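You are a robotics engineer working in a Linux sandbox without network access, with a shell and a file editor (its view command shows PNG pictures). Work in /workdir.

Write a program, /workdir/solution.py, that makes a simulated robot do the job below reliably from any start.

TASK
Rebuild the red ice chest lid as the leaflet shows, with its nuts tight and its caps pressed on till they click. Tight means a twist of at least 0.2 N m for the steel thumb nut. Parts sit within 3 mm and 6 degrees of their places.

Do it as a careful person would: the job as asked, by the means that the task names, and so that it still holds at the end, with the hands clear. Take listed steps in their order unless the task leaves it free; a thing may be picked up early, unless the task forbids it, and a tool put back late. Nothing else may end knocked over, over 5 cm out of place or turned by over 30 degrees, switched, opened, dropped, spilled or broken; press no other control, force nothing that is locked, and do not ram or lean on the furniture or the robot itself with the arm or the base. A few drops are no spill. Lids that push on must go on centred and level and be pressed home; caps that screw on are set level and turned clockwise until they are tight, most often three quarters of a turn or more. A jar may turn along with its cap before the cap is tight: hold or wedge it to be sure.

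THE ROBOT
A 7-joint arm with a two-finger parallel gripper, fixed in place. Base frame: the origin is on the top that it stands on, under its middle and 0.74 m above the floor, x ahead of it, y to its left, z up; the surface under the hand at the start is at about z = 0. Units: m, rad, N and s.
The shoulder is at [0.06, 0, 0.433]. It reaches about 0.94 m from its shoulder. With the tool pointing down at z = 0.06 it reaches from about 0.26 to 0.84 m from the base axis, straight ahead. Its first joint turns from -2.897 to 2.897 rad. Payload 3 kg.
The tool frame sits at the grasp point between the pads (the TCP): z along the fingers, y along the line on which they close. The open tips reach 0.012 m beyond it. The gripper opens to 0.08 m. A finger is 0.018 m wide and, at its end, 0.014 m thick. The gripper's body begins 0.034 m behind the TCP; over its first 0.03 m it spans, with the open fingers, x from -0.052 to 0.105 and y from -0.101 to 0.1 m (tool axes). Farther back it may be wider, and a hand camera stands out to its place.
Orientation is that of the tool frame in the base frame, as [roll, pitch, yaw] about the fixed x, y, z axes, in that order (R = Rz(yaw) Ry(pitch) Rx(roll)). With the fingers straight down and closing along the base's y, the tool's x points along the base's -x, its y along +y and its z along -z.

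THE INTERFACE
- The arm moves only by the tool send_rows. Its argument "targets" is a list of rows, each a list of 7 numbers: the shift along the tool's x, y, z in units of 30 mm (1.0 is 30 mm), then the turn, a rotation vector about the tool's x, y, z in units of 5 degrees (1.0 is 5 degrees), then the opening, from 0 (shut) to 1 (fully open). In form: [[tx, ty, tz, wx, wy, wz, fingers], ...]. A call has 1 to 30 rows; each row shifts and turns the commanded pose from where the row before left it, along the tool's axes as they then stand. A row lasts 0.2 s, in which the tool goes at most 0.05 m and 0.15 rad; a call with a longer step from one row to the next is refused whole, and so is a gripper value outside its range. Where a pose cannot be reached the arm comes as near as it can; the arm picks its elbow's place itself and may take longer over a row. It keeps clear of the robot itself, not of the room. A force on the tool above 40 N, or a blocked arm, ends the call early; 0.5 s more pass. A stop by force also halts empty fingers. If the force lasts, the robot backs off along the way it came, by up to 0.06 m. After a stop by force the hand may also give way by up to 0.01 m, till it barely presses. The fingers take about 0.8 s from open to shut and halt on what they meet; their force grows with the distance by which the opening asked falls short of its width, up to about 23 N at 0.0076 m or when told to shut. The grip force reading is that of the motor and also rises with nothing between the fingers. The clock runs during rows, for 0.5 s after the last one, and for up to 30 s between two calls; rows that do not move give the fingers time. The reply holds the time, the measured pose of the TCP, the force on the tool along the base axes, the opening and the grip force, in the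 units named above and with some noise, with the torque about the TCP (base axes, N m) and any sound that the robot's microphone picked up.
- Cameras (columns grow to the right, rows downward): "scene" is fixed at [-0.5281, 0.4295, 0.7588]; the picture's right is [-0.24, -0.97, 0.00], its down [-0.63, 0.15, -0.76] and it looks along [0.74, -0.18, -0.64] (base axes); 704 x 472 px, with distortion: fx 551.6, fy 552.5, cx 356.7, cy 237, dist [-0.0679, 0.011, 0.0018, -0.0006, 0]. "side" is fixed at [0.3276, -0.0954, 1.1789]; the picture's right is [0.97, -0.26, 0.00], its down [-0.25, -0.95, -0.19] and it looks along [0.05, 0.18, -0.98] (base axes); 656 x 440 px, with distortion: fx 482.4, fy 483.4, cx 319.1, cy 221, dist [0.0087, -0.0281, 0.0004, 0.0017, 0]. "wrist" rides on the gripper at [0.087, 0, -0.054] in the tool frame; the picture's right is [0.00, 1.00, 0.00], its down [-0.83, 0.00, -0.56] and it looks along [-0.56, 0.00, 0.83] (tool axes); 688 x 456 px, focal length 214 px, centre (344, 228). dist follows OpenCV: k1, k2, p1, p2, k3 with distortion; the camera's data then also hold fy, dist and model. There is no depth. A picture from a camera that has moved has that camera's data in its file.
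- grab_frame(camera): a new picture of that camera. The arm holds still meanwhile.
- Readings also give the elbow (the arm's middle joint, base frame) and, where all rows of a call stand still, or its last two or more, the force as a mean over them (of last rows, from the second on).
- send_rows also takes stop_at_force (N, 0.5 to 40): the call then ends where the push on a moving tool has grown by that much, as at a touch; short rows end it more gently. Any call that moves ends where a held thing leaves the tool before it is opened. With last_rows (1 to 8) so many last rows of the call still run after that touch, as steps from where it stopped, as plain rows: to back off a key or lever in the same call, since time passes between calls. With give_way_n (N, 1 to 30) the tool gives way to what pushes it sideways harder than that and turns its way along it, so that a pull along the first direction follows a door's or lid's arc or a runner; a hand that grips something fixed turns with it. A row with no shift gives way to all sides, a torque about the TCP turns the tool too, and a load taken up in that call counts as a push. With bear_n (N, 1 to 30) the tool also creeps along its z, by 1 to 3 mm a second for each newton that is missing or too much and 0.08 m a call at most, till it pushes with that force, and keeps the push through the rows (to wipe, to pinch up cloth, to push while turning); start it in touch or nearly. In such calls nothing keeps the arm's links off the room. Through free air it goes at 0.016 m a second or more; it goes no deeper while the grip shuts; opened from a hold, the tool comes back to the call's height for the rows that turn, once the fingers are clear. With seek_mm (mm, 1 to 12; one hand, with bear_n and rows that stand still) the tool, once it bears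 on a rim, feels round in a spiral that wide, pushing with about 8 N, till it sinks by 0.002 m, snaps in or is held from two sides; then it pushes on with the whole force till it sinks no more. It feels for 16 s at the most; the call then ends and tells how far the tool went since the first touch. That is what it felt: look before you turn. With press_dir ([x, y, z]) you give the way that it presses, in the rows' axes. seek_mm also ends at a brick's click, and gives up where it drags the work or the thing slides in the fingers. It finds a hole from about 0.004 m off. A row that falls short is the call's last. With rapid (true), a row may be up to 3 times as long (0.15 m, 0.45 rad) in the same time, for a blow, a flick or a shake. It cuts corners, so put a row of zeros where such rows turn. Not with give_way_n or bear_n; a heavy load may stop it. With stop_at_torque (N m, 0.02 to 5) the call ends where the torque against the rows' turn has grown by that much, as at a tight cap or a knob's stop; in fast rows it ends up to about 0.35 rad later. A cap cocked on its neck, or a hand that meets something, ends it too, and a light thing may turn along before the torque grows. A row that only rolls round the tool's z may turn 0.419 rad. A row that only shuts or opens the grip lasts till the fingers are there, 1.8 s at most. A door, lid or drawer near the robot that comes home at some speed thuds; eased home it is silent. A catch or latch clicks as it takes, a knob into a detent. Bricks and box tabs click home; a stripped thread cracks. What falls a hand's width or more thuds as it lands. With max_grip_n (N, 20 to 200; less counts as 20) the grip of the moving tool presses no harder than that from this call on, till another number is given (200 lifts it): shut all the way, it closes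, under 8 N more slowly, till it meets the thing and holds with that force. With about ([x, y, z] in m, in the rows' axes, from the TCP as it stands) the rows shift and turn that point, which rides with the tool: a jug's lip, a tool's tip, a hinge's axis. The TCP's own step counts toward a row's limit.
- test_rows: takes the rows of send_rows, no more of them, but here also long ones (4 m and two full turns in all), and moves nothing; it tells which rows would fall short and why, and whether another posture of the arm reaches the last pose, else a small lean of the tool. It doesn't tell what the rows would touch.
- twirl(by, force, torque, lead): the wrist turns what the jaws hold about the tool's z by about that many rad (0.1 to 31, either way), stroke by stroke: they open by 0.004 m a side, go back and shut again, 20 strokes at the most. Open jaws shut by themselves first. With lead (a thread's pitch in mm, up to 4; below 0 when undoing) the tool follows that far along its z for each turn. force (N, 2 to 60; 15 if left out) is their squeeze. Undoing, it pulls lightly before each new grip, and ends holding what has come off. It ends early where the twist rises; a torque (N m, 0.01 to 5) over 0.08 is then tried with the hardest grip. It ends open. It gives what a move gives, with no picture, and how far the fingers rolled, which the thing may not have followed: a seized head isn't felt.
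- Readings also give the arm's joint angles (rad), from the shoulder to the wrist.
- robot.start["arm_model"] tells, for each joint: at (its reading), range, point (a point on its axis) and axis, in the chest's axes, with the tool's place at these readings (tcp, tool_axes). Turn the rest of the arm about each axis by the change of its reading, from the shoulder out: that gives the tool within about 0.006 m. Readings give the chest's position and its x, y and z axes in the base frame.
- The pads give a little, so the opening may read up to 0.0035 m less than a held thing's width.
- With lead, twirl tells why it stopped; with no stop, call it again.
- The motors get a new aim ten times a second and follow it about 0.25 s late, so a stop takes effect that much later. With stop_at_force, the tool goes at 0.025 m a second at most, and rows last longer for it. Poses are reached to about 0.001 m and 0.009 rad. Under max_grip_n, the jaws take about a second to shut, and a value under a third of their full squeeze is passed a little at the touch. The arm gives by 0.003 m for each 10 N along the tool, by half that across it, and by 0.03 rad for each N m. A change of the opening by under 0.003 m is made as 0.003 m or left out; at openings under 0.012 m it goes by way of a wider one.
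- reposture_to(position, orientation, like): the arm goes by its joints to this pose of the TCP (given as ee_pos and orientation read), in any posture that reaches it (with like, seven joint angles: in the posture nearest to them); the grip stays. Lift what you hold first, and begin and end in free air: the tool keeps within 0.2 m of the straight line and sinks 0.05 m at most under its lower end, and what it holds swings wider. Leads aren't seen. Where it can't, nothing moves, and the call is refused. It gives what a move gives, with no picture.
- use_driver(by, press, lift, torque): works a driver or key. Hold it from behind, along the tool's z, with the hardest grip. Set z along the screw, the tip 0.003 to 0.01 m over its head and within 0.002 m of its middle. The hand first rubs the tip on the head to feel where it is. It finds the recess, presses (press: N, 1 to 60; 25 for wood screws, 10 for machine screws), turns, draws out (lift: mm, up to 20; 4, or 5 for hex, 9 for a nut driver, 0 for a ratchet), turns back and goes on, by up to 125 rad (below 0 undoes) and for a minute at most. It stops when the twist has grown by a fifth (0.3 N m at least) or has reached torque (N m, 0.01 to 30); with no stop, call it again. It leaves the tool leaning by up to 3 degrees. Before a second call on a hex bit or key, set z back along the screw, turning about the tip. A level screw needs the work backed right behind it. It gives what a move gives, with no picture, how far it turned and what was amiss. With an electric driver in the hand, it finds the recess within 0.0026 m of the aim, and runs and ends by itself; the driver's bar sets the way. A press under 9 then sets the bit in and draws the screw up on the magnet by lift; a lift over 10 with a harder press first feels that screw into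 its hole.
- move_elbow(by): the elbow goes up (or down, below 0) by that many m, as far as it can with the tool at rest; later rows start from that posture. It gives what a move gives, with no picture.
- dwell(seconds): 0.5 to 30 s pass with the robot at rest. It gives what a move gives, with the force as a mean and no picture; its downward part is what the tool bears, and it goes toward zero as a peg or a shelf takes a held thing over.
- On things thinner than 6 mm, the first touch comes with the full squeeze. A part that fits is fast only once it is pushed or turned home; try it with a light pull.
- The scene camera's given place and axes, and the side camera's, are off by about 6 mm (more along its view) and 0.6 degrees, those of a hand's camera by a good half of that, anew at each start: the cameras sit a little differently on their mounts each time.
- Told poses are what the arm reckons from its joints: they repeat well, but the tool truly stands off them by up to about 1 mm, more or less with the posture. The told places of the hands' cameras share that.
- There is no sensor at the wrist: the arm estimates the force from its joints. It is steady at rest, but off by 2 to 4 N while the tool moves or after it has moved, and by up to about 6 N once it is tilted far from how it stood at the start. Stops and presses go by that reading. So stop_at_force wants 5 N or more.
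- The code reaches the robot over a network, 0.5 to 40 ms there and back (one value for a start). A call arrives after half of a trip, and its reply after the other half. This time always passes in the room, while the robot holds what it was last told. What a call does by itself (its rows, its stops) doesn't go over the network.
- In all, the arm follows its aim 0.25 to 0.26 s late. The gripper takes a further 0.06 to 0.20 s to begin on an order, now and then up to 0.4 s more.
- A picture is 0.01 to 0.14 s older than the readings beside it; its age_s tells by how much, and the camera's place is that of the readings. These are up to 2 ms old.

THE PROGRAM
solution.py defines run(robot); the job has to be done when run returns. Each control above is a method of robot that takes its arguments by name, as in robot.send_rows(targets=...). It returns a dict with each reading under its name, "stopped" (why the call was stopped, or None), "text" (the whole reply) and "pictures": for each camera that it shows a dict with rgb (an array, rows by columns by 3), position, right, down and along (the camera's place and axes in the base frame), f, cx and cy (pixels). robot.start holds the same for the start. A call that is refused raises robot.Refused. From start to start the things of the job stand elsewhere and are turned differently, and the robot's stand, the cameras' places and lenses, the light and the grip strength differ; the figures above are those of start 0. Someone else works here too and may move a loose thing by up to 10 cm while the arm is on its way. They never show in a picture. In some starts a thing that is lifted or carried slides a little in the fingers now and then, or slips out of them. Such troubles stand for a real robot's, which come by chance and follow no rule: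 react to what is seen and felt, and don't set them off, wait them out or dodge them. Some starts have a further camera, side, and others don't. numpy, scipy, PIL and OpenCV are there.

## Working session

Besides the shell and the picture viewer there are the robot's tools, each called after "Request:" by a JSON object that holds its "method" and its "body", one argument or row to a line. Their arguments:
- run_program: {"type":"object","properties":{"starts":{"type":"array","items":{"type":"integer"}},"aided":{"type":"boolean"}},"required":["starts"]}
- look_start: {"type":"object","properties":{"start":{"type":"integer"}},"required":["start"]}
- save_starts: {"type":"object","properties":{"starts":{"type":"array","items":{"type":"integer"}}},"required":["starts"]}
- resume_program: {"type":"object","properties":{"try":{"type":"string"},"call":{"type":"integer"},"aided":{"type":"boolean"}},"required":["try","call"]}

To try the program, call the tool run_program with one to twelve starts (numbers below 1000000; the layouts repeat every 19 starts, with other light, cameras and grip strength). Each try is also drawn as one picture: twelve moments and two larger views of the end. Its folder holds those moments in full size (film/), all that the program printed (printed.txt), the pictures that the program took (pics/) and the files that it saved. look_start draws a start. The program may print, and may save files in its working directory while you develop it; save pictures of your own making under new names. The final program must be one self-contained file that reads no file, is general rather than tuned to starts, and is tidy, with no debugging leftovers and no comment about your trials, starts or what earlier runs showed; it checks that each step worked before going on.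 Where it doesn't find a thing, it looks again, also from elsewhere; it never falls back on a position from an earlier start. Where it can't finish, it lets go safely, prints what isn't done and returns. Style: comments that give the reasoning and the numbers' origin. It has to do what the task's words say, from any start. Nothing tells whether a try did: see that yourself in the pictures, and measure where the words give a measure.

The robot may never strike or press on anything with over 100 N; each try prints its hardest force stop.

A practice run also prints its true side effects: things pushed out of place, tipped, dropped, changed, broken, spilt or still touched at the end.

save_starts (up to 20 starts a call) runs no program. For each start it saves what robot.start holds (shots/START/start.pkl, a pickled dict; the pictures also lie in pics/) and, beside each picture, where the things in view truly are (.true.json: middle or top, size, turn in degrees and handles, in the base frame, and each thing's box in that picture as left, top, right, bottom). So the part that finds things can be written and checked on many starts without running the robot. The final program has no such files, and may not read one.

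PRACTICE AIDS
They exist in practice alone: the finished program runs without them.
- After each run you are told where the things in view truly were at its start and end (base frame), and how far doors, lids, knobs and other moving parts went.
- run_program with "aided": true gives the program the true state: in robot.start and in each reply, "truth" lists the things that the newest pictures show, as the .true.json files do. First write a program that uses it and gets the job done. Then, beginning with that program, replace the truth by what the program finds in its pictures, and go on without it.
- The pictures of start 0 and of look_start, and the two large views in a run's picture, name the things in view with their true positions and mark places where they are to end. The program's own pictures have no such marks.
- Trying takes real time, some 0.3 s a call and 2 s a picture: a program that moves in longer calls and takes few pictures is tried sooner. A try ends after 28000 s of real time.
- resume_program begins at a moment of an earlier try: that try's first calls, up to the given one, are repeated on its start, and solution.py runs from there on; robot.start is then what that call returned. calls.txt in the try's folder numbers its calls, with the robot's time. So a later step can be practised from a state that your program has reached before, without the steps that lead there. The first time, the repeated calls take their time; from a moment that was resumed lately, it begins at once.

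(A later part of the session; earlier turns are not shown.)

Request:
{"method": "run_program", "body": {
  "starts": [1,2,3,5,6,7,9,10,11,12,13,15],
  "aided": true
}}

```text
start 1: the program ran to its end; ended at 1062 s after 559 calls; force stops 0; side effects: none; picture: runs/022_start1/film.png
truly, at the start (base frame, m): long foam block middle [0.297, -0.432, 0.015], turned 104.0 degrees; short foam block middle [0.562, -0.426, 0.015], turned 52.0 degrees; short foam block middle [0.089, -0.339, 0.015], turned 168.0 degrees; long foam block middle [0.44, -0.455, 0.015], turned -100.0 degrees; lid liner middle [0.665, -0.207, 0.016], turned -82.0 degrees; hinge leaf middle [0.168, -0.351, 0.006], turned -118.0 degrees; hinge leaf middle [0.202, -0.432, 0.006], turned -23.0 degrees; latch catch middle [0.123, -0.461, 0.008], turned 94.0 degrees; steel thumb nut middle [0.024, -0.517, 0.009], turned -73.0 degrees; steel thumb nut middle [0.153, -0.176, 0.009], turned 125.0 degrees; steel thumb nut middle [0.172, -0.065, 0.009], turned 107.0 degrees; press cap middle [0.239, -0.001, 0.009], turned -6.0 degrees; press cap middle [0.238, -0.115, 0.009], turned -51.0 degrees; press cap middle [0.139, -0.251, 0.009], turned -85.0 degrees; press cap middle [-0.037, -0.28, 0.009], turned -124.0 degrees; lid shell middle [0.39, -0.26, 0.022], turned 180.0 degrees
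truly, at the end (base frame, m): long foam block middle [0.478, -0.261, 0.023], turned -180.0 degrees; short foam block middle [0.36, -0.261, 0.023], turned 0.0 degrees; short foam block middle [0.419, -0.26, 0.023], turned -179.0 degrees; long foam block middle [0.301, -0.26, 0.023], turned -180.0 degrees; lid liner middle [0.665, -0.207, 0.016], turned -82.0 degrees; hinge leaf middle [0.168, -0.351, 0.006], turned -118.0 degrees; hinge leaf middle [0.202, -0.432, 0.006], turned -23.0 degrees; latch catch middle [0.123, -0.461, 0.008], turned 94.0 degrees; steel thumb nut middle [0.024, -0.517, 0.009], turned -73.0 degrees; steel thumb nut middle [0.153, -0.176, 0.009], turned 125.0 degrees; steel thumb nut middle [0.172, -0.065, 0.009], turned 107.0 degrees; press cap middle [0.239, -0.001, 0.009], turned -6.0 degrees; press cap middle [0.238, -0.115, 0.009], turned -51.0 degrees; press cap middle [0.139, -0.251, 0.009], turned -85.0 degrees; press cap middle [-0.037, -0.28, 0.009], turned -124.0 degrees; lid shell middle [0.39, -0.261, 0.022], turned -180.0 degrees
the long foam stands 8 mm off its seat; trying again
no long foam was found; trying again
no long foam was found; trying again
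no long foam was found; trying again
no long foam was found; trying again
no long foam was found; trying again
no long foam was found; trying again
no long foam was found; trying again
no long foam was found; trying again
no long foam was found; trying again
Stopped, because no long foam was found. Not done: long foam, hinge, hinge, latch, nut, nut, nut, liner, cap, cap, cap, cap.

start 2: the program ran to its end; ended at 966 s after 581 calls; force stops 0; side effects: none; picture: runs/022_start2/film.png
truly, at the start (base frame, m): long foam block middle [0.608, -0.007, 0.015], turned 45.0 degrees; short foam block middle [0.433, 0.163, 0.015], turned 77.0 degrees; short foam block middle [0.721, -0.149, 0.015], turned 100.0 degrees; long foam block middle [0.532, 0.089, 0.015], turned 68.0 degrees; lid liner middle [0.289, 0.189, 0.016], turned 46.0 degrees; hinge leaf middle [0.687, -0.307, 0.006], turned -47.0 degrees; hinge leaf middle [0.89, -0.026, 0.006], turned 145.0 degrees; latch catch middle [0.649, -0.215, 0.008], turned -1.0 degrees; steel thumb nut middle [0.539, -0.269, 0.009], turned 46.0 degrees; steel thumb nut middle [0.595, -0.167, 0.009], turned 129.0 degrees; steel thumb nut middle [0.674, -0.059, 0.009], turned -19.0 degrees; press cap middle [0.448, -0.31, 0.009], turned -110.0 degrees; press cap middle [0.48, -0.462, 0.009], turned -103.0 degrees; press cap middle [0.74, -0.346, 0.009], turned 51.0 degrees; press cap middle [0.427, -0.248, 0.009], turned -48.0 degrees; lid shell middle [0.438, -0.071, 0.022], turned -45.0 degrees
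truly, at the end (base frame, m): long foam block middle [0.376, -0.009, 0.023], turned -45.0 degrees; short foam block middle [0.418, -0.05, 0.023], turned 135.0 degrees; short foam block middle [0.46, -0.092, 0.023], turned 135.0 degrees; long foam block middle [0.501, -0.134, 0.023], turned -45.0 degrees; lid liner middle [0.289, 0.189, 0.016], turned 46.0 degrees; hinge leaf middle [0.44, 0.05, 0.032], turned -45.0 degrees; hinge leaf middle [0.559, -0.071, 0.032], turned -45.0 degrees; latch catch middle [0.376, -0.133, 0.034], turned -45.0 degrees; steel thumb nut middle [0.55, -0.207, 0.012], turned 95.0 degrees; steel thumb nut middle [0.552, -0.077, 0.043], turned 125.0 degrees; steel thumb nut middle [0.433, 0.043, 0.043], turned -23.0 degrees; press cap middle [0.448, -0.31, 0.009], turned -110.0 degrees; press cap middle [0.48, -0.462, 0.009], turned -103.0 degrees; press cap middle [0.74, -0.346, 0.009], turned 51.0 degrees; press cap middle [0.427, -0.248, 0.009], turned -48.0 degrees; lid shell middle [0.438, -0.071, 0.022], turned -45.0 degrees
the arm was stopped on its way: the held thing left the tool; the commanded pose is now the measured one; trying again
the cap is not where it was seen; trying again
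no nut can be reached; trying again
the nut is not where it was seen; trying again
no nut can be reached; trying again
no nut was found; trying again
the nut is not where it was seen; trying again
no nut was found; trying again
the cap is not where it was seen; trying again
the nut is not where it was seen; trying again
no nut was found; trying again
Stopped, because no nut was found. Not done: nut, liner, cap, cap, cap, cap.

start 3: the program ran to its end; ended at 412 s after 196 calls; force stops 1, the hardest at 40 N; side effects: none; picture: runs/022_start3/film.png
truly, at the start (base frame, m): long foam block middle [0.361, 0.505, 0.015], turned 166.0 degrees; short foam block middle [-0.207, 0.418, 0.015], turned 98.0 degrees; short foam block middle [0.158, 0.445, 0.015], turned -108.0 degrees; long foam block middle [0.051, 0.436, 0.015], turned -43.0 degrees; lid liner middle [-0.284, 0.2, 0.016], turned 84.0 degrees; hinge leaf middle [0.333, 0.248, 0.006], turned 52.0 degrees; hinge leaf middle [0.46, 0.208, 0.006], turned 23.0 degrees; latch catch middle [0.247, 0.262, 0.008], turned -131.0 degrees; steel thumb nut middle [0.222, 0.079, 0.009], turned -166.0 degrees; steel thumb nut middle [0.316, 0.394, 0.009], turned 149.0 degrees; steel thumb nut middle [0.252, 0.35, 0.009], turned 161.0 degrees; press cap middle [0.187, 0.358, 0.009], turned 121.0 degrees; press cap middle [0.355, 0.164, 0.009], turned -69.0 degrees; press cap middle [0.278, 0.479, 0.009], turned -4.0 degrees; press cap middle [0.304, 0.072, 0.009], turned 111.0 degrees; lid leaflet middle [0.007, 0.596, 0.133], turned 0.0 degrees
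truly, at the end (base frame, m): long foam block middle [0.361, 0.505, 0.015], turned 166.0 degrees; short foam block middle [-0.207, 0.418, 0.015], turned 98.0 degrees; short foam block middle [0.158, 0.445, 0.015], turned -108.0 degrees; long foam block middle [0.453, 0.498, 0.015], turned 150.0 degrees; lid liner middle [-0.284, 0.2, 0.016], turned 84.0 degrees; hinge leaf middle [0.423, 0.424, 0.006], turned 60.0 degrees; hinge leaf middle [0.459, 0.008, 0.006], turned 0.0 degrees; latch catch middle [0.247, 0.262, 0.008], turned -131.0 degrees; steel thumb nut middle [0.222, 0.079, 0.009], turned -166.0 degrees; steel thumb nut middle [0.316, 0.394, 0.009], turned 149.0 degrees; steel thumb nut middle [0.252, 0.35, 0.009], turned 161.0 degrees; press cap middle [0.187, 0.358, 0.009], turned 121.0 degrees; press cap middle [0.369, -0.06, 0.009], turned -98.0 degrees; press cap middle [0.278, 0.479, 0.009], turned -4.0 degrees; press cap middle [0.369, 0.0, 0.009], turned -10.0 degrees; lid shell middle [0.01, 0.26, 0.022], turned 0.0 degrees
no shell can be reached; trying again
no shell can be reached; trying again
no shell can be reached; trying again
no shell can be reached; trying again
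no shell can be reached; trying again
no shell can be reached; trying again
no shell can be reached; trying again
no shell can be reached; trying again
no shell can be reached; trying again
no shell can be reached; trying again
Stopped, because no shell can be reached. Not done: long foam, short foam, short foam, long foam, hinge, hinge, latch, nut, nut, nut, liner, cap, cap, cap, cap.

start 5: the program ran to its end; ended at 373 s after 158 calls; force stops 0; side effects: none; picture: runs/022_start5/film.png
truly, at the start (base frame, m): long foam block middle [0.378, 0.252, 0.015], turned 41.0 degrees; short foam block middle [0.196, 0.422, 0.015], turned 154.0 degrees; short foam block middle [0.313, -0.003, 0.015], turned 152.0 degrees; long foam block middle [0.266, 0.307, 0.015], turned 58.0 degrees; lid liner middle [-0.011, 0.311, 0.016], turned 48.0 degrees; hinge leaf middle [0.286, -0.091, 0.006], turned 49.0 degrees; hinge leaf middle [0.432, -0.172, 0.006], turned 73.0 degrees; latch catch middle [0.437, 0.13, 0.008], turned -36.0 degrees; steel thumb nut middle [0.436, -0.024, 0.009], turned -161.0 degrees; steel thumb nut middle [0.373, 0.092, 0.009], turned 54.0 degrees; steel thumb nut middle [0.171, -0.055, 0.009], turned -87.0 degrees; press cap middle [0.38, -0.032, 0.009], turned -51.0 degrees; press cap middle [0.565, 0.075, 0.009], turned 4.0 degrees; press cap middle [0.393, -0.092, 0.009], turned 7.0 degrees; press cap middle [0.48, 0.073, 0.009], turned 147.0 degrees; lid leaflet middle [0.425, 0.411, 0.133], turned -45.0 degrees
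truly, at the end (base frame, m): long foam block middle [0.378, 0.252, 0.015], turned 41.0 degrees; short foam block middle [0.196, 0.422, 0.015], turned 154.0 degrees; short foam block middle [0.313, -0.003, 0.015], turned 152.0 degrees; long foam block middle [0.26, -0.225, 0.015], turned -45.0 degrees; lid liner middle [-0.011, 0.311, 0.016], turned 48.0 degrees; hinge leaf middle [0.286, -0.091, 0.006], turned 49.0 degrees; hinge leaf middle [0.432, -0.172, 0.006], turned 73.0 degrees; latch catch middle [0.437, 0.13, 0.008], turned -36.0 degrees; steel thumb nut middle [0.344, -0.138, 0.009], turned 169.0 degrees; steel thumb nut middle [0.373, 0.092, 0.009], turned 54.0 degrees; steel thumb nut middle [0.171, -0.055, 0.009], turned -87.0 degrees; press cap middle [0.38, -0.032, 0.009], turned -51.0 degrees; press cap middle [0.428, 0.031, 0.009], turned 4.0 degrees; press cap middle [0.393, -0.092, 0.009], turned 7.0 degrees; press cap middle [0.48, 0.073, 0.009], turned 147.0 degrees; lid shell middle [0.191, 0.177, 0.022], turned -45.0 degrees
no shell can be reached; trying again
no shell can be reached; trying again
no shell can be reached; trying again
no shell can be reached; trying again
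no shell can be reached; trying again
no shell can be reached; trying again
no shell can be reached; trying again
no shell can be reached; trying again
no shell can be reached; trying again
no shell can be reached; trying again
Stopped, because no shell can be reached. Not done: long foam, short foam, short foam, long foam, hinge, hinge, latch, nut, nut, nut, liner, cap, cap, cap, cap.

start 6: the program ran to its end; ended at 993 s after 660 calls; force stops 0; side effects: none; picture: runs/022_start6/film.png
truly, at the start (base frame, m): long foam block middle [0.415, 0.007, 0.015], turned -2.0 degrees; short foam block middle [0.408, 0.234, 0.015], turned 1.0 degrees; short foam block middle [0.422, -0.101, 0.015], turned -2.0 degrees; long foam block middle [0.415, 0.127, 0.015], turned -3.0 degrees; lid liner middle [0.25, 0.371, 0.016], turned -15.0 degrees; hinge leaf middle [0.447, -0.268, 0.006], turned 66.0 degrees; hinge leaf middle [0.319, -0.208, 0.006], turned 71.0 degrees; latch catch middle [0.568, -0.25, 0.008], turned 177.0 degrees; steel thumb nut middle [0.193, -0.12, 0.009], turned -8.0 degrees; steel thumb nut middle [0.139, -0.279, 0.009], turned -56.0 degrees; steel thumb nut middle [0.491, -0.097, 0.009], turned 72.0 degrees; press cap middle [0.23, -0.235, 0.009], turned 125.0 degrees; press cap middle [0.309, -0.135, 0.009], turned 72.0 degrees; press cap middle [0.266, -0.118, 0.009], turned -98.0 degrees; press cap middle [0.355, -0.098, 0.009], turned 134.0 degrees; lid leaflet middle [0.576, 0.157, 0.133], turned -87.0 degrees
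truly, at the end (base frame, m): long foam block middle [-0.032, 0.349, 0.023], turned 80.0 degrees; short foam block middle [-0.014, 0.465, 0.023], turned 81.0 degrees; short foam block middle [-0.023, 0.407, 0.023], turned 81.0 degrees; long foam block middle [-0.005, 0.523, 0.023], turned 81.0 degrees; lid liner middle [-0.044, -0.33, 0.016], turned 90.0 degrees; hinge leaf middle [-0.117, 0.365, 0.032], turned 81.0 degrees; hinge leaf middle [-0.091, 0.533, 0.032], turned 81.0 degrees; latch catch middle [0.067, 0.423, 0.034], turned 82.0 degrees; steel thumb nut middle [-0.082, 0.532, 0.043], turned 115.0 degrees; steel thumb nut middle [-0.109, 0.364, 0.043], turned 128.0 degrees; steel thumb nut middle [0.491, -0.097, 0.009], turned 72.0 degrees; press cap middle [0.23, -0.235, 0.009], turned 125.0 degrees; press cap middle [0.309, -0.135, 0.009], turned 72.0 degrees; press cap middle [0.266, -0.118, 0.009], turned -98.0 degrees; press cap middle [0.355, -0.098, 0.009], turned 134.0 degrees; lid shell middle [-0.019, 0.436, 0.022], turned 81.0 degrees
no nut can be reached; trying again
no nut can be reached; trying again
no nut was found; trying again
no nut can be reached; trying again
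no nut can be reached; trying again
no nut can be reached; trying again
no nut was found; trying again
no nut can be reached; trying again
no nut can be reached; trying again
no nut can be reached; trying again
Stopped, because no nut can be reached. Not done: nut, liner, cap, cap, cap, cap, the lid back in its nest.

start 7: the program ran to its end; ended at 1305 s after 943 calls; force stops 2, the hardest at 40 N; side effects: none; picture: runs/022_start7/film.png
truly, at the start (base frame, m): long foam block middle [0.429, -0.098, 0.015], turned -88.0 degrees; short foam block middle [0.43, 0.183, 0.015], turned 94.0 degrees; short foam block middle [0.417, -0.174, 0.015], turned 147.0 degrees; long foam block middle [0.422, 0.036, 0.015], turned -103.0 degrees; lid liner middle [0.223, 0.264, 0.016], turned -10.0 degrees; hinge leaf middle [0.169, -0.215, 0.006], turned 123.0 degrees; hinge leaf middle [0.311, -0.405, 0.006], turned -64.0 degrees; latch catch middle [0.521, -0.285, 0.008], turned -37.0 degrees; steel thumb nut middle [0.192, -0.42, 0.009], turned 42.0 degrees; steel thumb nut middle [0.186, -0.337, 0.009], turned 124.0 degrees; steel thumb nut middle [0.386, -0.379, 0.009], turned 69.0 degrees; press cap middle [0.251, -0.19, 0.009], turned 177.0 degrees; press cap middle [0.206, -0.278, 0.009], turned -97.0 degrees; press cap middle [0.286, -0.327, 0.009], turned -63.0 degrees; press cap middle [-0.011, -0.143, 0.009], turned -1.0 degrees
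truly, at the end (base frame, m): long foam block middle [0.022, -0.37, 0.023], turned 160.0 degrees; short foam block middle [0.134, -0.409, 0.023], turned -20.0 degrees; short foam block middle [0.078, -0.389, 0.023], turned 160.0 degrees; long foam block middle [0.189, -0.429, 0.023], turned 160.0 degrees; lid liner middle [0.13, -0.376, 0.059], turned -104.0 degrees; hinge leaf middle [-0.004, -0.452, 0.032], turned 160.0 degrees; hinge leaf middle [0.156, -0.509, 0.032], turned 160.0 degrees; latch catch middle [0.134, -0.316, 0.034], turned 161.0 degrees; steel thumb nut middle [-0.001, -0.443, 0.043], turned -37.0 degrees; steel thumb nut middle [0.159, -0.5, 0.043], turned 83.0 degrees; steel thumb nut middle [0.131, -0.327, 0.043], turned 18.0 degrees; press cap middle [0.251, -0.19, 0.009], turned 177.0 degrees; press cap middle [0.266, -0.249, 0.009], turned -97.0 degrees; press cap middle [0.286, -0.327, 0.009], turned -63.0 degrees; press cap middle [-0.011, -0.143, 0.009], turned -1.0 degrees; lid shell middle [0.105, -0.399, 0.022], turned 160.0 degrees
the fingers closed to 0 mm on the nut; trying again
the shell was not found again; trying again
the shell was not found again; trying again
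the fingers closed to 22 mm on the liner; trying again
the arm was stopped on its way: stopped in row 27: the held thing left the tool; the commanded pose is now the measured one; trying again
the liner is not where it was seen; trying again
no liner was found; trying again
no liner was found; trying again
no liner was found; trying again
no liner was found; trying again
no liner was found; trying again
Stopped, because no liner was found. Not done: liner, cap, cap, cap, cap, the lid back in its nest.

start 9: the program ran to its end; ended at 883 s after 536 calls; force stops 1, the hardest at 44 N; side effects: none; picture: runs/022_start9/film.png
truly, at the start (base frame, m): long foam block middle [0.298, 0.436, 0.015], turned 93.0 degrees; short foam block middle [0.057, 0.437, 0.015], turned 87.0 degrees; short foam block middle [0.406, 0.419, 0.015], turned 96.0 degrees; long foam block middle [0.172, 0.426, 0.015], turned 87.0 degrees; lid liner middle [-0.071, 0.311, 0.016], turned 91.0 degrees; hinge leaf middle [0.481, 0.125, 0.006], turned 86.0 degrees; hinge leaf middle [0.525, 0.509, 0.006], turned -14.0 degrees; latch catch middle [0.621, 0.45, 0.008], turned 67.0 degrees; steel thumb nut middle [0.16, 0.09, 0.009], turned 5.0 degrees; steel thumb nut middle [0.411, 0.288, 0.009], turned 2.0 degrees; steel thumb nut middle [0.399, 0.178, 0.009], turned 156.0 degrees; press cap middle [0.453, 0.278, 0.009], turned -56.0 degrees; press cap middle [0.5, 0.429, 0.009], turned 29.0 degrees; press cap middle [0.384, 0.119, 0.009], turned 149.0 degrees; press cap middle [0.504, 0.306, 0.009], turned -48.0 degrees; lid leaflet middle [0.168, 0.577, 0.133], turned 0.0 degrees
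truly, at the end (base frame, m): long foam block middle [0.3, 0.259, 0.023], turned -180.0 degrees; short foam block middle [0.182, 0.258, 0.023], turned -180.0 degrees; short foam block middle [0.24, 0.259, 0.023], turned 179.0 degrees; long foam block middle [0.123, 0.259, 0.023], turned 0.0 degrees; lid liner middle [-0.071, 0.311, 0.016], turned 91.0 degrees; hinge leaf middle [0.296, 0.344, 0.032], turned 0.0 degrees; hinge leaf middle [0.125, 0.345, 0.032], turned 0.0 degrees; latch catch middle [0.21, 0.171, 0.034], turned 0.0 degrees; steel thumb nut middle [0.142, -0.003, 0.009], turned 13.0 degrees; steel thumb nut middle [0.411, 0.288, 0.009], turned 2.0 degrees; steel thumb nut middle [0.399, 0.178, 0.009], turned 156.0 degrees; press cap middle [0.453, 0.278, 0.009], turned -56.0 degrees; press cap middle [0.5, 0.429, 0.009], turned 29.0 degrees; press cap middle [0.384, 0.119, 0.009], turned 149.0 degrees; press cap middle [0.504, 0.306, 0.009], turned -48.0 degrees; lid shell middle [0.211, 0.259, 0.022], turned 0.0 degrees
the fingers closed to 0 mm on the nut; trying again
the arm was stopped on its way: stopped in row 8: the arm was blocked (arm near the robot's body); the commanded pose is now the measured one; trying again
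the latch stands 7 mm off its seat; trying again
no latch was found; trying again
no latch was found; trying again
no latch was found; trying again
no latch was found; trying again
no latch was found; trying again
no latch was found; trying again
no latch was found; trying again
no latch was found; trying again
no latch was found; trying again
Stopped, because no latch was found. Not done: latch, nut, nut, nut, liner, cap, cap, cap, cap.

start 10: the program ran to its end; ended at 1039 s after 677 calls; force stops 1, the hardest at 40 N; side effects: none; picture: runs/022_start10/film.png
truly, at the start (base frame, m): long foam block middle [0.552, -0.597, 0.015], turned 84.0 degrees; short foam block middle [0.4, -0.209, 0.015], turned -6.0 degrees; short foam block middle [0.192, -0.555, 0.015], turned -174.0 degrees; long foam block middle [0.428, -0.315, 0.015], turned -13.0 degrees; lid liner middle [0.326, -0.054, 0.016], turned 2.0 degrees; hinge leaf middle [0.434, -0.66, 0.006], turned 102.0 degrees; hinge leaf middle [0.387, -0.568, 0.006], turned 154.0 degrees; latch catch middle [0.428, -0.453, 0.008], turned -84.0 degrees; steel thumb nut middle [0.28, -0.685, 0.009], turned -23.0 degrees; steel thumb nut middle [0.291, -0.51, 0.009], turned -67.0 degrees; steel thumb nut middle [0.066, -0.37, 0.009], turned 44.0 degrees; press cap middle [0.13, -0.573, 0.009], turned 70.0 degrees; press cap middle [0.103, -0.297, 0.009], turned 145.0 degrees; press cap middle [0.084, -0.596, 0.009], turned -153.0 degrees; press cap middle [0.141, -0.492, 0.009], turned 71.0 degrees; lid shell middle [0.26, -0.31, 0.022], turned -90.0 degrees
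truly, at the end (base frame, m): long foam block middle [0.262, -0.398, 0.023], turned 90.0 degrees; short foam block middle [0.262, -0.339, 0.023], turned -90.0 degrees; short foam block middle [0.261, -0.28, 0.023], turned -90.0 degrees; long foam block middle [0.261, -0.221, 0.023], turned 90.0 degrees; lid liner middle [0.261, -0.311, 0.042], turned -90.0 degrees; hinge leaf middle [0.347, -0.394, 0.032], turned -90.0 degrees; hinge leaf middle [0.346, -0.225, 0.032], turned -89.0 degrees; latch catch middle [0.173, -0.31, 0.033], turned -90.0 degrees; steel thumb nut middle [0.184, -0.311, 0.043], turned -54.0 degrees; steel thumb nut middle [0.338, -0.395, 0.043], turned -79.0 degrees; steel thumb nut middle [0.337, -0.225, 0.043], turned 56.0 degrees; press cap middle [0.292, -0.181, 0.039], turned 115.0 degrees; press cap middle [0.23, -0.44, 0.04], turned 145.0 degrees; press cap middle [0.294, -0.439, 0.039], turned -121.0 degrees; press cap middle [0.228, -0.182, 0.039], turned -152.0 degrees; lid shell middle [0.261, -0.311, 0.022], turned -90.0 degrees
the shell was not found again; trying again
no cap was found; trying again
The lid is rebuilt.

start 11: the program ran to its end; ended at 972 s after 569 calls; force stops 0; side effects: none; picture: runs/022_start11/film.png
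truly, at the start (base frame, m): long foam block middle [0.605, -0.011, 0.015], turned 28.0 degrees; short foam block middle [0.467, 0.179, 0.015], turned 48.0 degrees; short foam block middle [0.85, -0.18, 0.015], turned -104.0 degrees; long foam block middle [0.541, 0.082, 0.015], turned 44.0 degrees; lid liner middle [0.243, 0.149, 0.016], turned 52.0 degrees; hinge leaf middle [0.453, -0.435, 0.006], turned 109.0 degrees; hinge leaf middle [0.296, -0.26, 0.006], turned 122.0 degrees; latch catch middle [0.662, -0.095, 0.008], turned -51.0 degrees; steel thumb nut middle [0.682, -0.169, 0.009], turned 48.0 degrees; steel thumb nut middle [0.564, -0.228, 0.009], turned 0.0 degrees; steel thumb nut middle [0.746, -0.111, 0.009], turned 160.0 degrees; press cap middle [0.601, -0.363, 0.009], turned -139.0 degrees; press cap middle [0.364, -0.333, 0.009], turned -20.0 degrees; press cap middle [0.431, -0.277, 0.009], turned -134.0 degrees; press cap middle [0.695, -0.318, 0.009], turned 61.0 degrees; lid shell middle [0.438, -0.071, 0.022], turned -45.0 degrees
truly, at the end (base frame, m): long foam block middle [0.377, -0.007, 0.023], turned 134.0 degrees; short foam block middle [0.417, -0.05, 0.023], turned -46.0 degrees; short foam block middle [0.458, -0.092, 0.023], turned -47.0 degrees; long foam block middle [0.499, -0.135, 0.023], turned -47.0 degrees; lid liner middle [0.243, 0.149, 0.016], turned 52.0 degrees; hinge leaf middle [0.559, -0.072, 0.032], turned -47.0 degrees; hinge leaf middle [0.441, 0.049, 0.032], turned -47.0 degrees; latch catch middle [0.374, -0.132, 0.034], turned -46.0 degrees; steel thumb nut middle [0.435, 0.044, 0.043], turned 36.0 degrees; steel thumb nut middle [0.521, -0.082, 0.041], turned -133.0 degrees; steel thumb nut middle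 [0.702, -0.112, 0.009], turned 2.0 degrees; press cap middle [0.601, -0.363, 0.009], turned -139.0 degrees; press cap middle [0.364, -0.333, 0.009], turned -20.0 degrees; press cap middle [0.431, -0.277, 0.009], turned -134.0 degrees; press cap middle [0.695, -0.318, 0.009], turned 61.0 degrees; lid shell middle [0.438, -0.07, 0.022], turned -46.0 degrees
the short foam is not where it was seen; trying again
the arm was stopped on its way: the held thing left the tool; the commanded pose is now the measured one; trying again
the arm was stopped on its way: the held thing left the tool; the commanded pose is now the measured one; trying again
no nut was found; trying again
no nut was found; trying again
no nut was found; trying again
no nut was found; trying again
no nut was found; trying again
no nut was found; trying again
no nut was found; trying again
no nut was found; trying again
Stopped, because no nut was found. Not done: nut, nut, liner, cap, cap, cap, cap.

start 12: the program ran to its end; ended at 704 s after 409 calls; force stops 1, the hardest at 40 N; side effects: none; picture: runs/022_start12/film.png
truly, at the start (base frame, m): long foam block middle [0.544, 0.468, 0.015], turned 91.0 degrees; short foam block middle [0.139, 0.43, 0.015], turned -45.0 degrees; short foam block middle [0.329, 0.418, 0.015], turned 146.0 degrees; long foam block middle [0.228, 0.433, 0.015], turned -168.0 degrees; lid liner middle [-0.083, 0.332, 0.016], turned 95.0 degrees; hinge leaf middle [0.64, 0.32, 0.006], turned 66.0 degrees; hinge leaf middle [0.425, 0.168, 0.006], turned 152.0 degrees; latch catch middle [0.48, 0.343, 0.008], turned -91.0 degrees; steel thumb nut middle [0.429, 0.404, 0.009], turned -169.0 degrees; steel thumb nut middle [0.637,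 0.407, 0.009], turned -113.0 degrees; steel thumb nut middle [0.402, 0.005, 0.009], turned -154.0 degrees; press cap middle [0.569, 0.344, 0.009], turned -59.0 degrees; press cap middle [0.441, 0.235, 0.009], turned -175.0 degrees; press cap middle [0.179, 0.121, 0.009], turned -9.0 degrees; press cap middle [0.509, 0.18, 0.009], turned -36.0 degrees; lid leaflet middle [0.21, 0.592, 0.133], turned 0.0 degrees
truly, at the end (base frame, m): long foam block middle [0.123, 0.262, 0.023], turned 0.0 degrees; short foam block middle [0.181, 0.262, 0.023], turned 180.0 degrees; short foam block middle [0.24, 0.26, 0.023], turned -180.0 degrees; long foam block middle [0.299, 0.261, 0.023], turned 180.0 degrees; lid liner middle [-0.083, 0.332, 0.016], turned 95.0 degrees; hinge leaf middle [0.296, 0.347, 0.032], turned -1.0 degrees; hinge leaf middle [0.126, 0.348, 0.032], turned 0.0 degrees; latch catch middle [0.211, 0.174, 0.034], turned 0.0 degrees; steel thumb nut middle [0.429, 0.404, 0.009], turned -169.0 degrees; steel thumb nut middle [0.637, 0.407, 0.009], turned -113.0 degrees; steel thumb nut middle [0.402, 0.005, 0.009], turned -154.0 degrees; press cap middle [0.569, 0.344, 0.009], turned -59.0 degrees; press cap middle [0.441, 0.235, 0.009], turned -175.0 degrees; press cap middle [0.361, 0.079, 0.009], turned 22.0 degrees; press cap middle [0.509, 0.18, 0.009], turned -36.0 degrees; lid shell middle [0.21, 0.261, 0.022], turned 0.0 degrees
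the latch stands 9 mm off its seat; trying again
no latch was found; trying again
no latch was found; trying again
no latch was found; trying again
no latch was found; trying again
no latch was found; trying again
no latch was found; trying again
no latch was found; trying again
no latch was found; trying again
no latch was found; trying again
Stopped, because no latch was found. Not done: latch, nut, nut, nut, liner, cap, cap, cap, cap.

start 13: the program ran to its end; ended at 1699 s after 1101 calls; force stops 4, the hardest at 40 N; side effects: none; picture: runs/022_start13/film.png
truly, at the start (base frame, m): long foam block middle [0.641, -0.026, 0.015], turned 32.0 degrees; short foam block middle [0.462, 0.126, 0.015], turned 53.0 degrees; short foam block middle [0.721, -0.103, 0.015], turned 37.0 degrees; long foam block middle [0.547, 0.065, 0.015], turned 33.0 degrees; lid liner middle [0.248, 0.122, 0.016], turned 48.0 degrees; hinge leaf middle [0.401, -0.351, 0.006], turned -130.0 degrees; hinge leaf middle [0.87, -0.058, 0.006], turned 58.0 degrees; latch catch middle [0.819, -0.291, 0.008], turned -160.0 degrees; steel thumb nut middle [0.788, -0.154, 0.009], turned -129.0 degrees; steel thumb nut middle [0.559, -0.269, 0.009], turned 23.0 degrees; steel thumb nut middle [0.678, -0.286, 0.009], turned -33.0 degrees; press cap middle [0.48, -0.319, 0.009], turned 49.0 degrees; press cap middle [0.525, -0.351, 0.009], turned 81.0 degrees; press cap middle [0.673, -0.218, 0.009], turned 131.0 degrees; press cap middle [0.599, -0.204, 0.009], turned -134.0 degrees; lid shell middle [0.438, -0.071, 0.022], turned -45.0 degrees
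truly, at the end (base frame, m): long foam block middle [0.498, -0.135, 0.023], turned 134.0 degrees; short foam block middle [0.417, -0.05, 0.023], turned 134.0 degrees; short foam block middle [0.458, -0.092, 0.023], turned -47.0 degrees; long foam block middle [0.377, -0.007, 0.023], turned 133.0 degrees; lid liner middle [0.287, -0.345, 0.016], turned 135.0 degrees; hinge leaf middle [0.442, 0.049, 0.032], turned -47.0 degrees; hinge leaf middle [0.559, -0.073, 0.032], turned -46.0 degrees; latch catch middle [0.374, -0.131, 0.034], turned -46.0 degrees; steel thumb nut middle [0.383, -0.124, 0.043], turned -158.0 degrees; steel thumb nut middle [0.435, 0.044, 0.043], turned 30.0 degrees; steel thumb nut middle [0.553, -0.079, 0.043], turned -45.0 degrees; press cap middle [0.48, -0.319, 0.009], turned 49.0 degrees; press cap middle [0.525, -0.351, 0.009], turned 81.0 degrees; press cap middle [0.673, -0.218, 0.009], turned 131.0 degrees; press cap middle [0.599, -0.204, 0.009], turned -134.0 degrees; lid shell middle [0.438, -0.071, 0.022], turned -46.0 degrees
no long foam was found; trying again
the shell was not found again; trying again
the shell was not found again; trying again
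the shell was not found again; trying again
the shell was not found again; trying again
the shell was not found again; trying again
the shell was not found again; trying again
the shell was not found again; trying again
the shell was not found again; trying again
the shell was not found again; trying again
the shell was not found again; trying again
Stopped, because the shell was not found again. Not done: liner, cap, cap, cap, cap.

start 15: the program ran to its end; ended at 1213 s after 721 calls; force stops 0; side effects: none; picture: runs/022_start15/film.png
truly, at the start (base frame, m): long foam block middle [0.611, -0.031, 0.015], turned 44.0 degrees; short foam block middle [0.436, 0.14, 0.015], turned 36.0 degrees; short foam block middle [0.879, -0.098, 0.015], turned -174.0 degrees; long foam block middle [0.529, 0.087, 0.015], turned 51.0 degrees; lid liner middle [0.264, 0.145, 0.016], turned 37.0 degrees; hinge leaf middle [0.624, -0.232, 0.006], turned -82.0 degrees; hinge leaf middle [0.728, -0.284, 0.006], turned -37.0 degrees; latch catch middle [0.675, -0.123, 0.008], turned -68.0 degrees; steel thumb nut middle [0.558, -0.27, 0.009], turned 0.0 degrees; steel thumb nut middle [0.435, -0.359, 0.009], turned 109.0 degrees; steel thumb nut middle [0.597, -0.31, 0.009], turned -45.0 degrees; press cap middle [0.512, -0.413, 0.009], turned -53.0 degrees; press cap middle [0.773, -0.2, 0.009], turned 17.0 degrees; press cap middle [0.856, -0.187, 0.009], turned -100.0 degrees; press cap middle [0.766, -0.152, 0.009], turned 34.0 degrees; lid shell middle [0.438, -0.071, 0.022], turned -45.0 degrees
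truly, at the end (base frame, m): long foam block middle [0.376, -0.008, 0.023], turned 135.0 degrees; short foam block middle [0.417, -0.05, 0.023], turned -45.0 degrees; short foam block middle [0.459, -0.091, 0.023], turned 135.0 degrees; long foam block middle [0.501, -0.133, 0.023], turned -45.0 degrees; lid liner middle [0.264, 0.145, 0.016], turned 37.0 degrees; hinge leaf middle [0.438, 0.05, 0.032], turned -45.0 degrees; hinge leaf middle [0.558, -0.07, 0.032], turned -45.0 degrees; latch catch middle [0.376, -0.133, 0.034], turned -45.0 degrees; steel thumb nut middle [0.553, -0.077, 0.043], turned -9.0 degrees; steel thumb nut middle [0.432, 0.043, 0.043], turned 130.0 degrees; steel thumb nut middle [0.432, -0.279, 0.012], turned 99.0 degrees; press cap middle [0.512, -0.413, 0.009], turned -53.0 degrees; press cap middle [0.773, -0.2, 0.009], turned 17.0 degrees; press cap middle [0.856, -0.187, 0.009], turned -100.0 degrees; press cap middle [0.766, -0.152, 0.009], turned 34.0 degrees; lid shell middle [0.438, -0.071, 0.022], turned -45.0 degrees
the arm was stopped on its way: the held thing left the tool; the commanded pose is now the measured one; trying again
the nut is not where it was seen; trying again
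the cap is not where it was seen; trying again
no nut was found; trying again
the nut slipped out of the fingers; trying again
no nut was found; trying again
no nut was found; trying again
no nut was found; trying again
no nut was found; trying again
no nut was found; trying again
Stopped, because no nut was found. Not done: nut, liner, cap, cap, cap, cap.
```

```bash
cd /workdir; for s in 1 12 9; do echo "=========== $s"; grep -n "#" runs/022_start$s/log.txt | grep -v "hardship\|study" | cut -c1-200 | awk '/no .* was found/{c++} c<1' | tail -42; done
```

```text
=========== 1
97:# down [ 0.31 -0.2   0.4 ]
98:# down [ 0.31 -0.2   0.4 ]
99:# down [ 0.31 -0.2   0.4 ]
106:# pressed [ 0.4  -0.44 -1.4 ]
111:# verify long foam 1.0 74 [0.38 2.4 ] 0.03819670019240576
112:# TRUTH long foam block [-0.31  1.46 15.  ] -180.0 0 [0.008, 0.038]
113:# ===== short foam cpu 29
117:# inspect [('short foam', 0.96, 75), ('long foam', 0.55, 53)] [-1.94  0.01  0.  ]
121:# last look 0.99 68 [-0.03  0.55  0.  ]
130:# shell 0.95 178 [-0.61  0.24 -0.2   1.14] [0.1  0.07 0.09 0.85]
135:# down [ 0.23 -0.07  0.5 ]
136:# down [ 0.23 -0.07  0.5 ]
137:# down [ 0.23 -0.07  0.5 ]
138:# down [ 0.23 -0.07  0.5 ]
145:# pressed [ 0.63 -0.24 -0.9 ]
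150:# verify short foam 0.88 49 [1.   0.68] 0.03709835240832001
151:# TRUTH short foam block [-0.33 -0.9  15.  ] -180.0 0 [0.008, 0.038]
152:# ===== short foam cpu 32
156:# inspect [('short foam', 0.95, 74), ('long foam', 0.59, 57)] [-1.67 -0.54  0.  ]
160:# last look 0.83 57 [-0.46  0.53  0.  ]
169:# shell 0.89 140 [-0.23  0.23  0.22  0.35] [0.11 0.07 0.09 0.84]
174:# down [ 0.35 -0.29  0.8 ]
175:# down [ 0.35 -0.29  0.8 ]
176:# down [ 0.35 -0.29  0.8 ]
177:# down [ 0.35 -0.29  0.8 ]
184:# pressed [ 0.06 -0.1  -1.3 ]
189:# verify short foam 0.89 50 [0.54 1.38] 0.14660916704020452
190:# TRUTH short foam block [-0.32  0.74 15.  ] 0.0 0 [0.008, 0.038]
191:# ===== long foam cpu 35
195:# inspect [('long foam', 0.97, 93), ('short foam', 0.73, 57)] [-0.98 -0.05  0.  ]
208:# search [ 0.47 -0.44  0.  ] 3 [('long foam', [0.457, -0.45], 0.9)]
212:# inspect [('long foam', 0.95, 91), ('short foam', 0.73, 57)] [-0.59  0.61  0.  ]
216:# last look 1.0 86 [1.14 0.1  0.  ]
225:# shell 0.93 100 [0.48 0.3  0.07 1.54] [0.15 0.13 0.13 1.41]
230:# down [-0.3   1.11  6.99]
235:# down [-0.2   0.41  1.89]
236:# down [-0.2   0.41  1.89]
237:# down [-0.2   0.41  1.89]
244:# pressed [0.05 0.24 9.5 ]
246:# pressed [0.05 0.34 7.7 ]
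250:##  the long foam stands 8 mm off its seat; trying again
258:# search [ 0.3  -0.26  0.01] 3 []
=========== 12
224:# shell 0.99 100 [-0.45  0.18  0.38 -0.12] [0.15 0.09 0.14 1.13]
229:# down [ 0.56 -0.23  0.2 ]
230:# down [ 0.56 -0.23  0.2 ]
231:# down [ 0.56 -0.23  0.2 ]
232:# down [ 0.56 -0.23  0.2 ]
239:# pressed [ 0.66 -0.13 -0.8 ]
244:# verify long foam 0.85 63 [0.69 0.06] 0.117205438052814
245:# TRUTH long foam block [-0.58  0.25 15.  ] -180.0 0 [0.008, 0.038]
246:# ===== hinge cpu 36
250:# inspect [('hinge', 0.81, 168), ('hinge', 0.32, 65), ('latch', 0.31, 59), ('latch', 0.58, 106)] [-1.08  0.58  0.  ]
254:# last look 0.77 155 [-0.13  0.22  0.  ]
263:# shell 0.98 99 [ 0.53  0.45  0.21 -2.42] [0.29 0.24 0.17 1.64]
268:# down [0.3 0.2 0.3]
269:# down [0.3 0.2 0.3]
270:# down [0.3 0.2 0.3]
271:# down [0.3 0.2 0.3]
278:# pressed [ 0.2  -0.23  0.3 ]
283:# verify hinge 0.54 113 [1.99 1.43] -0.30132490031995934
284:# TRUTH hinge leaf [ 0.93 10.27  6.  ] 0.0 0 [0.026, 0.038]
285:# ===== hinge cpu 38
290:# inspect [('hinge', 0.95, 190), ('hinge', 0.33, 69), ('latch', 0.36, 66), ('latch', 0.52, 99)] [-1.14  0.3   0.  ]
294:# last look 0.9 171 [-0.11 -0.06  0.  ]
301:# shell 1.0 54 [ 0.48 -0.02 -0.01 -3.28] [0.24 0.37 0.28 2.78]
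306:# down [ 0.34  0.21 -0.1 ]
307:# down [ 0.34  0.21 -0.1 ]
308:# down [ 0.34  0.21 -0.1 ]
309:# down [ 0.34  0.21 -0.1 ]
316:# pressed [ 0.05 -0.22  0.6 ]
321:# verify hinge 0.83 163 [1.22 0.67] -0.5697321366246626
322:# TRUTH hinge leaf [0.93 9.25 6.  ] -1.0 0 [0.026, 0.038]
323:# ===== latch cpu 39
327:# inspect [('latch', 0.9, 172), ('hinge', 0.32, 63), ('hinge', 0.41, 82), ('latch', 0.49, 94)] [-1.03 -0.76  0.  ]
331:# last look 0.61 112 [-0.03  0.81  0.  ]
340:# shell 1.0 44 [ 0.1  -0.18  0.13 -4.66] [1.13 0.25 0.19 3.32]
345:# down [ 0.05 -0.06 -0.2 ]
346:# down [ 0.05 -0.06 -0.2 ]
347:# down [ 0.05 -0.06 -0.2 ]
348:# down [ 0.05 -0.06 -0.2 ]
355:# pressed [ 0.06 -6.86  9.3 ]
357:# pressed [ 0.06 -6.26  9.4 ]
361:##  the latch stands 9 mm off its seat; trying again
369:# search [0.21 0.18 0.03] 3 []
=========== 9
328:# shell 0.91 89 [-0.33  0.59  0.27  0.77] [0.16 0.12 0.13 1.34]
333:# down [-0.06  0.07  0.29]
334:# down [-0.06  0.07  0.29]
335:# down [-0.06  0.07  0.29]
336:# down [-0.06  0.07  0.29]
343:# pressed [-0.06  0.72 -1.1 ]
348:# verify long foam 0.91 67 [ 0.74 -1.75] 0.06697259713337073
349:# TRUTH long foam block [-0.4  -0.29 15.  ] -180.0 0 [0.008, 0.038]
350:# ===== hinge cpu 66
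355:# inspect [('hinge', 0.77, 154), ('hinge', 0.42, 88), ('latch', 0.41, 75), ('latch', 0.53, 100)] [0.39 0.37 0.  ]
359:# last look 0.64 110 [-0.09  0.37  0.  ]
368:# shell 1.0 67 [ 0.    0.16  0.02 -0.4 ] [0.2  0.35 0.24 1.99]
373:# down [-0.35  0.12  0.4 ]
374:# down [-0.35  0.12  0.4 ]
375:# down [-0.35  0.12  0.4 ]
376:# down [-0.35  0.12  0.4 ]
383:# pressed [ 0.06 -0.02 -0.  ]
388:# verify hinge 0.78 153 [-0.06  0.71] 0.6613488458557115
389:# TRUTH hinge leaf [-1.06  9.38  6.  ] 0.0 0 [0.026, 0.038]
390:# ===== hinge cpu 69
395:# inspect [('hinge', 0.76, 151), ('hinge', 0.33, 68), ('latch', 0.39, 73), ('latch', 0.58, 111)] [-0.34  2.43  0.  ]
399:# last look 0.72 123 [-0.46 -0.07  0.  ]
406:# shell 1.0 53 [-0.28  0.55  0.17 -0.99] [0.28 0.42 0.38 2.74]
411:# down [-0.06 -0.03  4.3 ]
416:# down [-0.16 -0.43 -0.  ]
417:# down [-0.16 -0.43 -0.  ]
418:# down [-0.16 -0.43 -0.  ]
425:# pressed [ 0.04  0.1  -0.  ]
430:# verify hinge 0.75 148 [1.56 1.5 ] 0.14098232722803172
431:# TRUTH hinge leaf [-0.06 10.71  6.  ] 0.0 0 [0.026, 0.038]
432:# ===== latch cpu 70
437:# inspect [('latch', 0.77, 148), ('hinge', 0.34, 68), ('hinge', 0.4, 80), ('latch', 0.48, 92)] [-0.27  0.47  0.  ]
441:# last look 0.66 114 [0.38 0.33 0.  ]
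452:# shell 1.0 42 [-0.54  0.77 -0.25  0.25] [1.31 0.25 0.2  3.58]
457:# down [-0.02  0.27  0.6 ]
458:# down [-0.02  0.27  0.6 ]
459:# down [-0.02  0.27  0.6 ]
460:# down [-0.02  0.27  0.6 ]
467:# pressed [-0.81 -7.33  7.3 ]
469:# pressed [-0.61 -5.33  7.3 ]
473:##  the latch stands 7 mm off its seat; trying again
481:# search [0.21 0.18 0.03] 3 []
```

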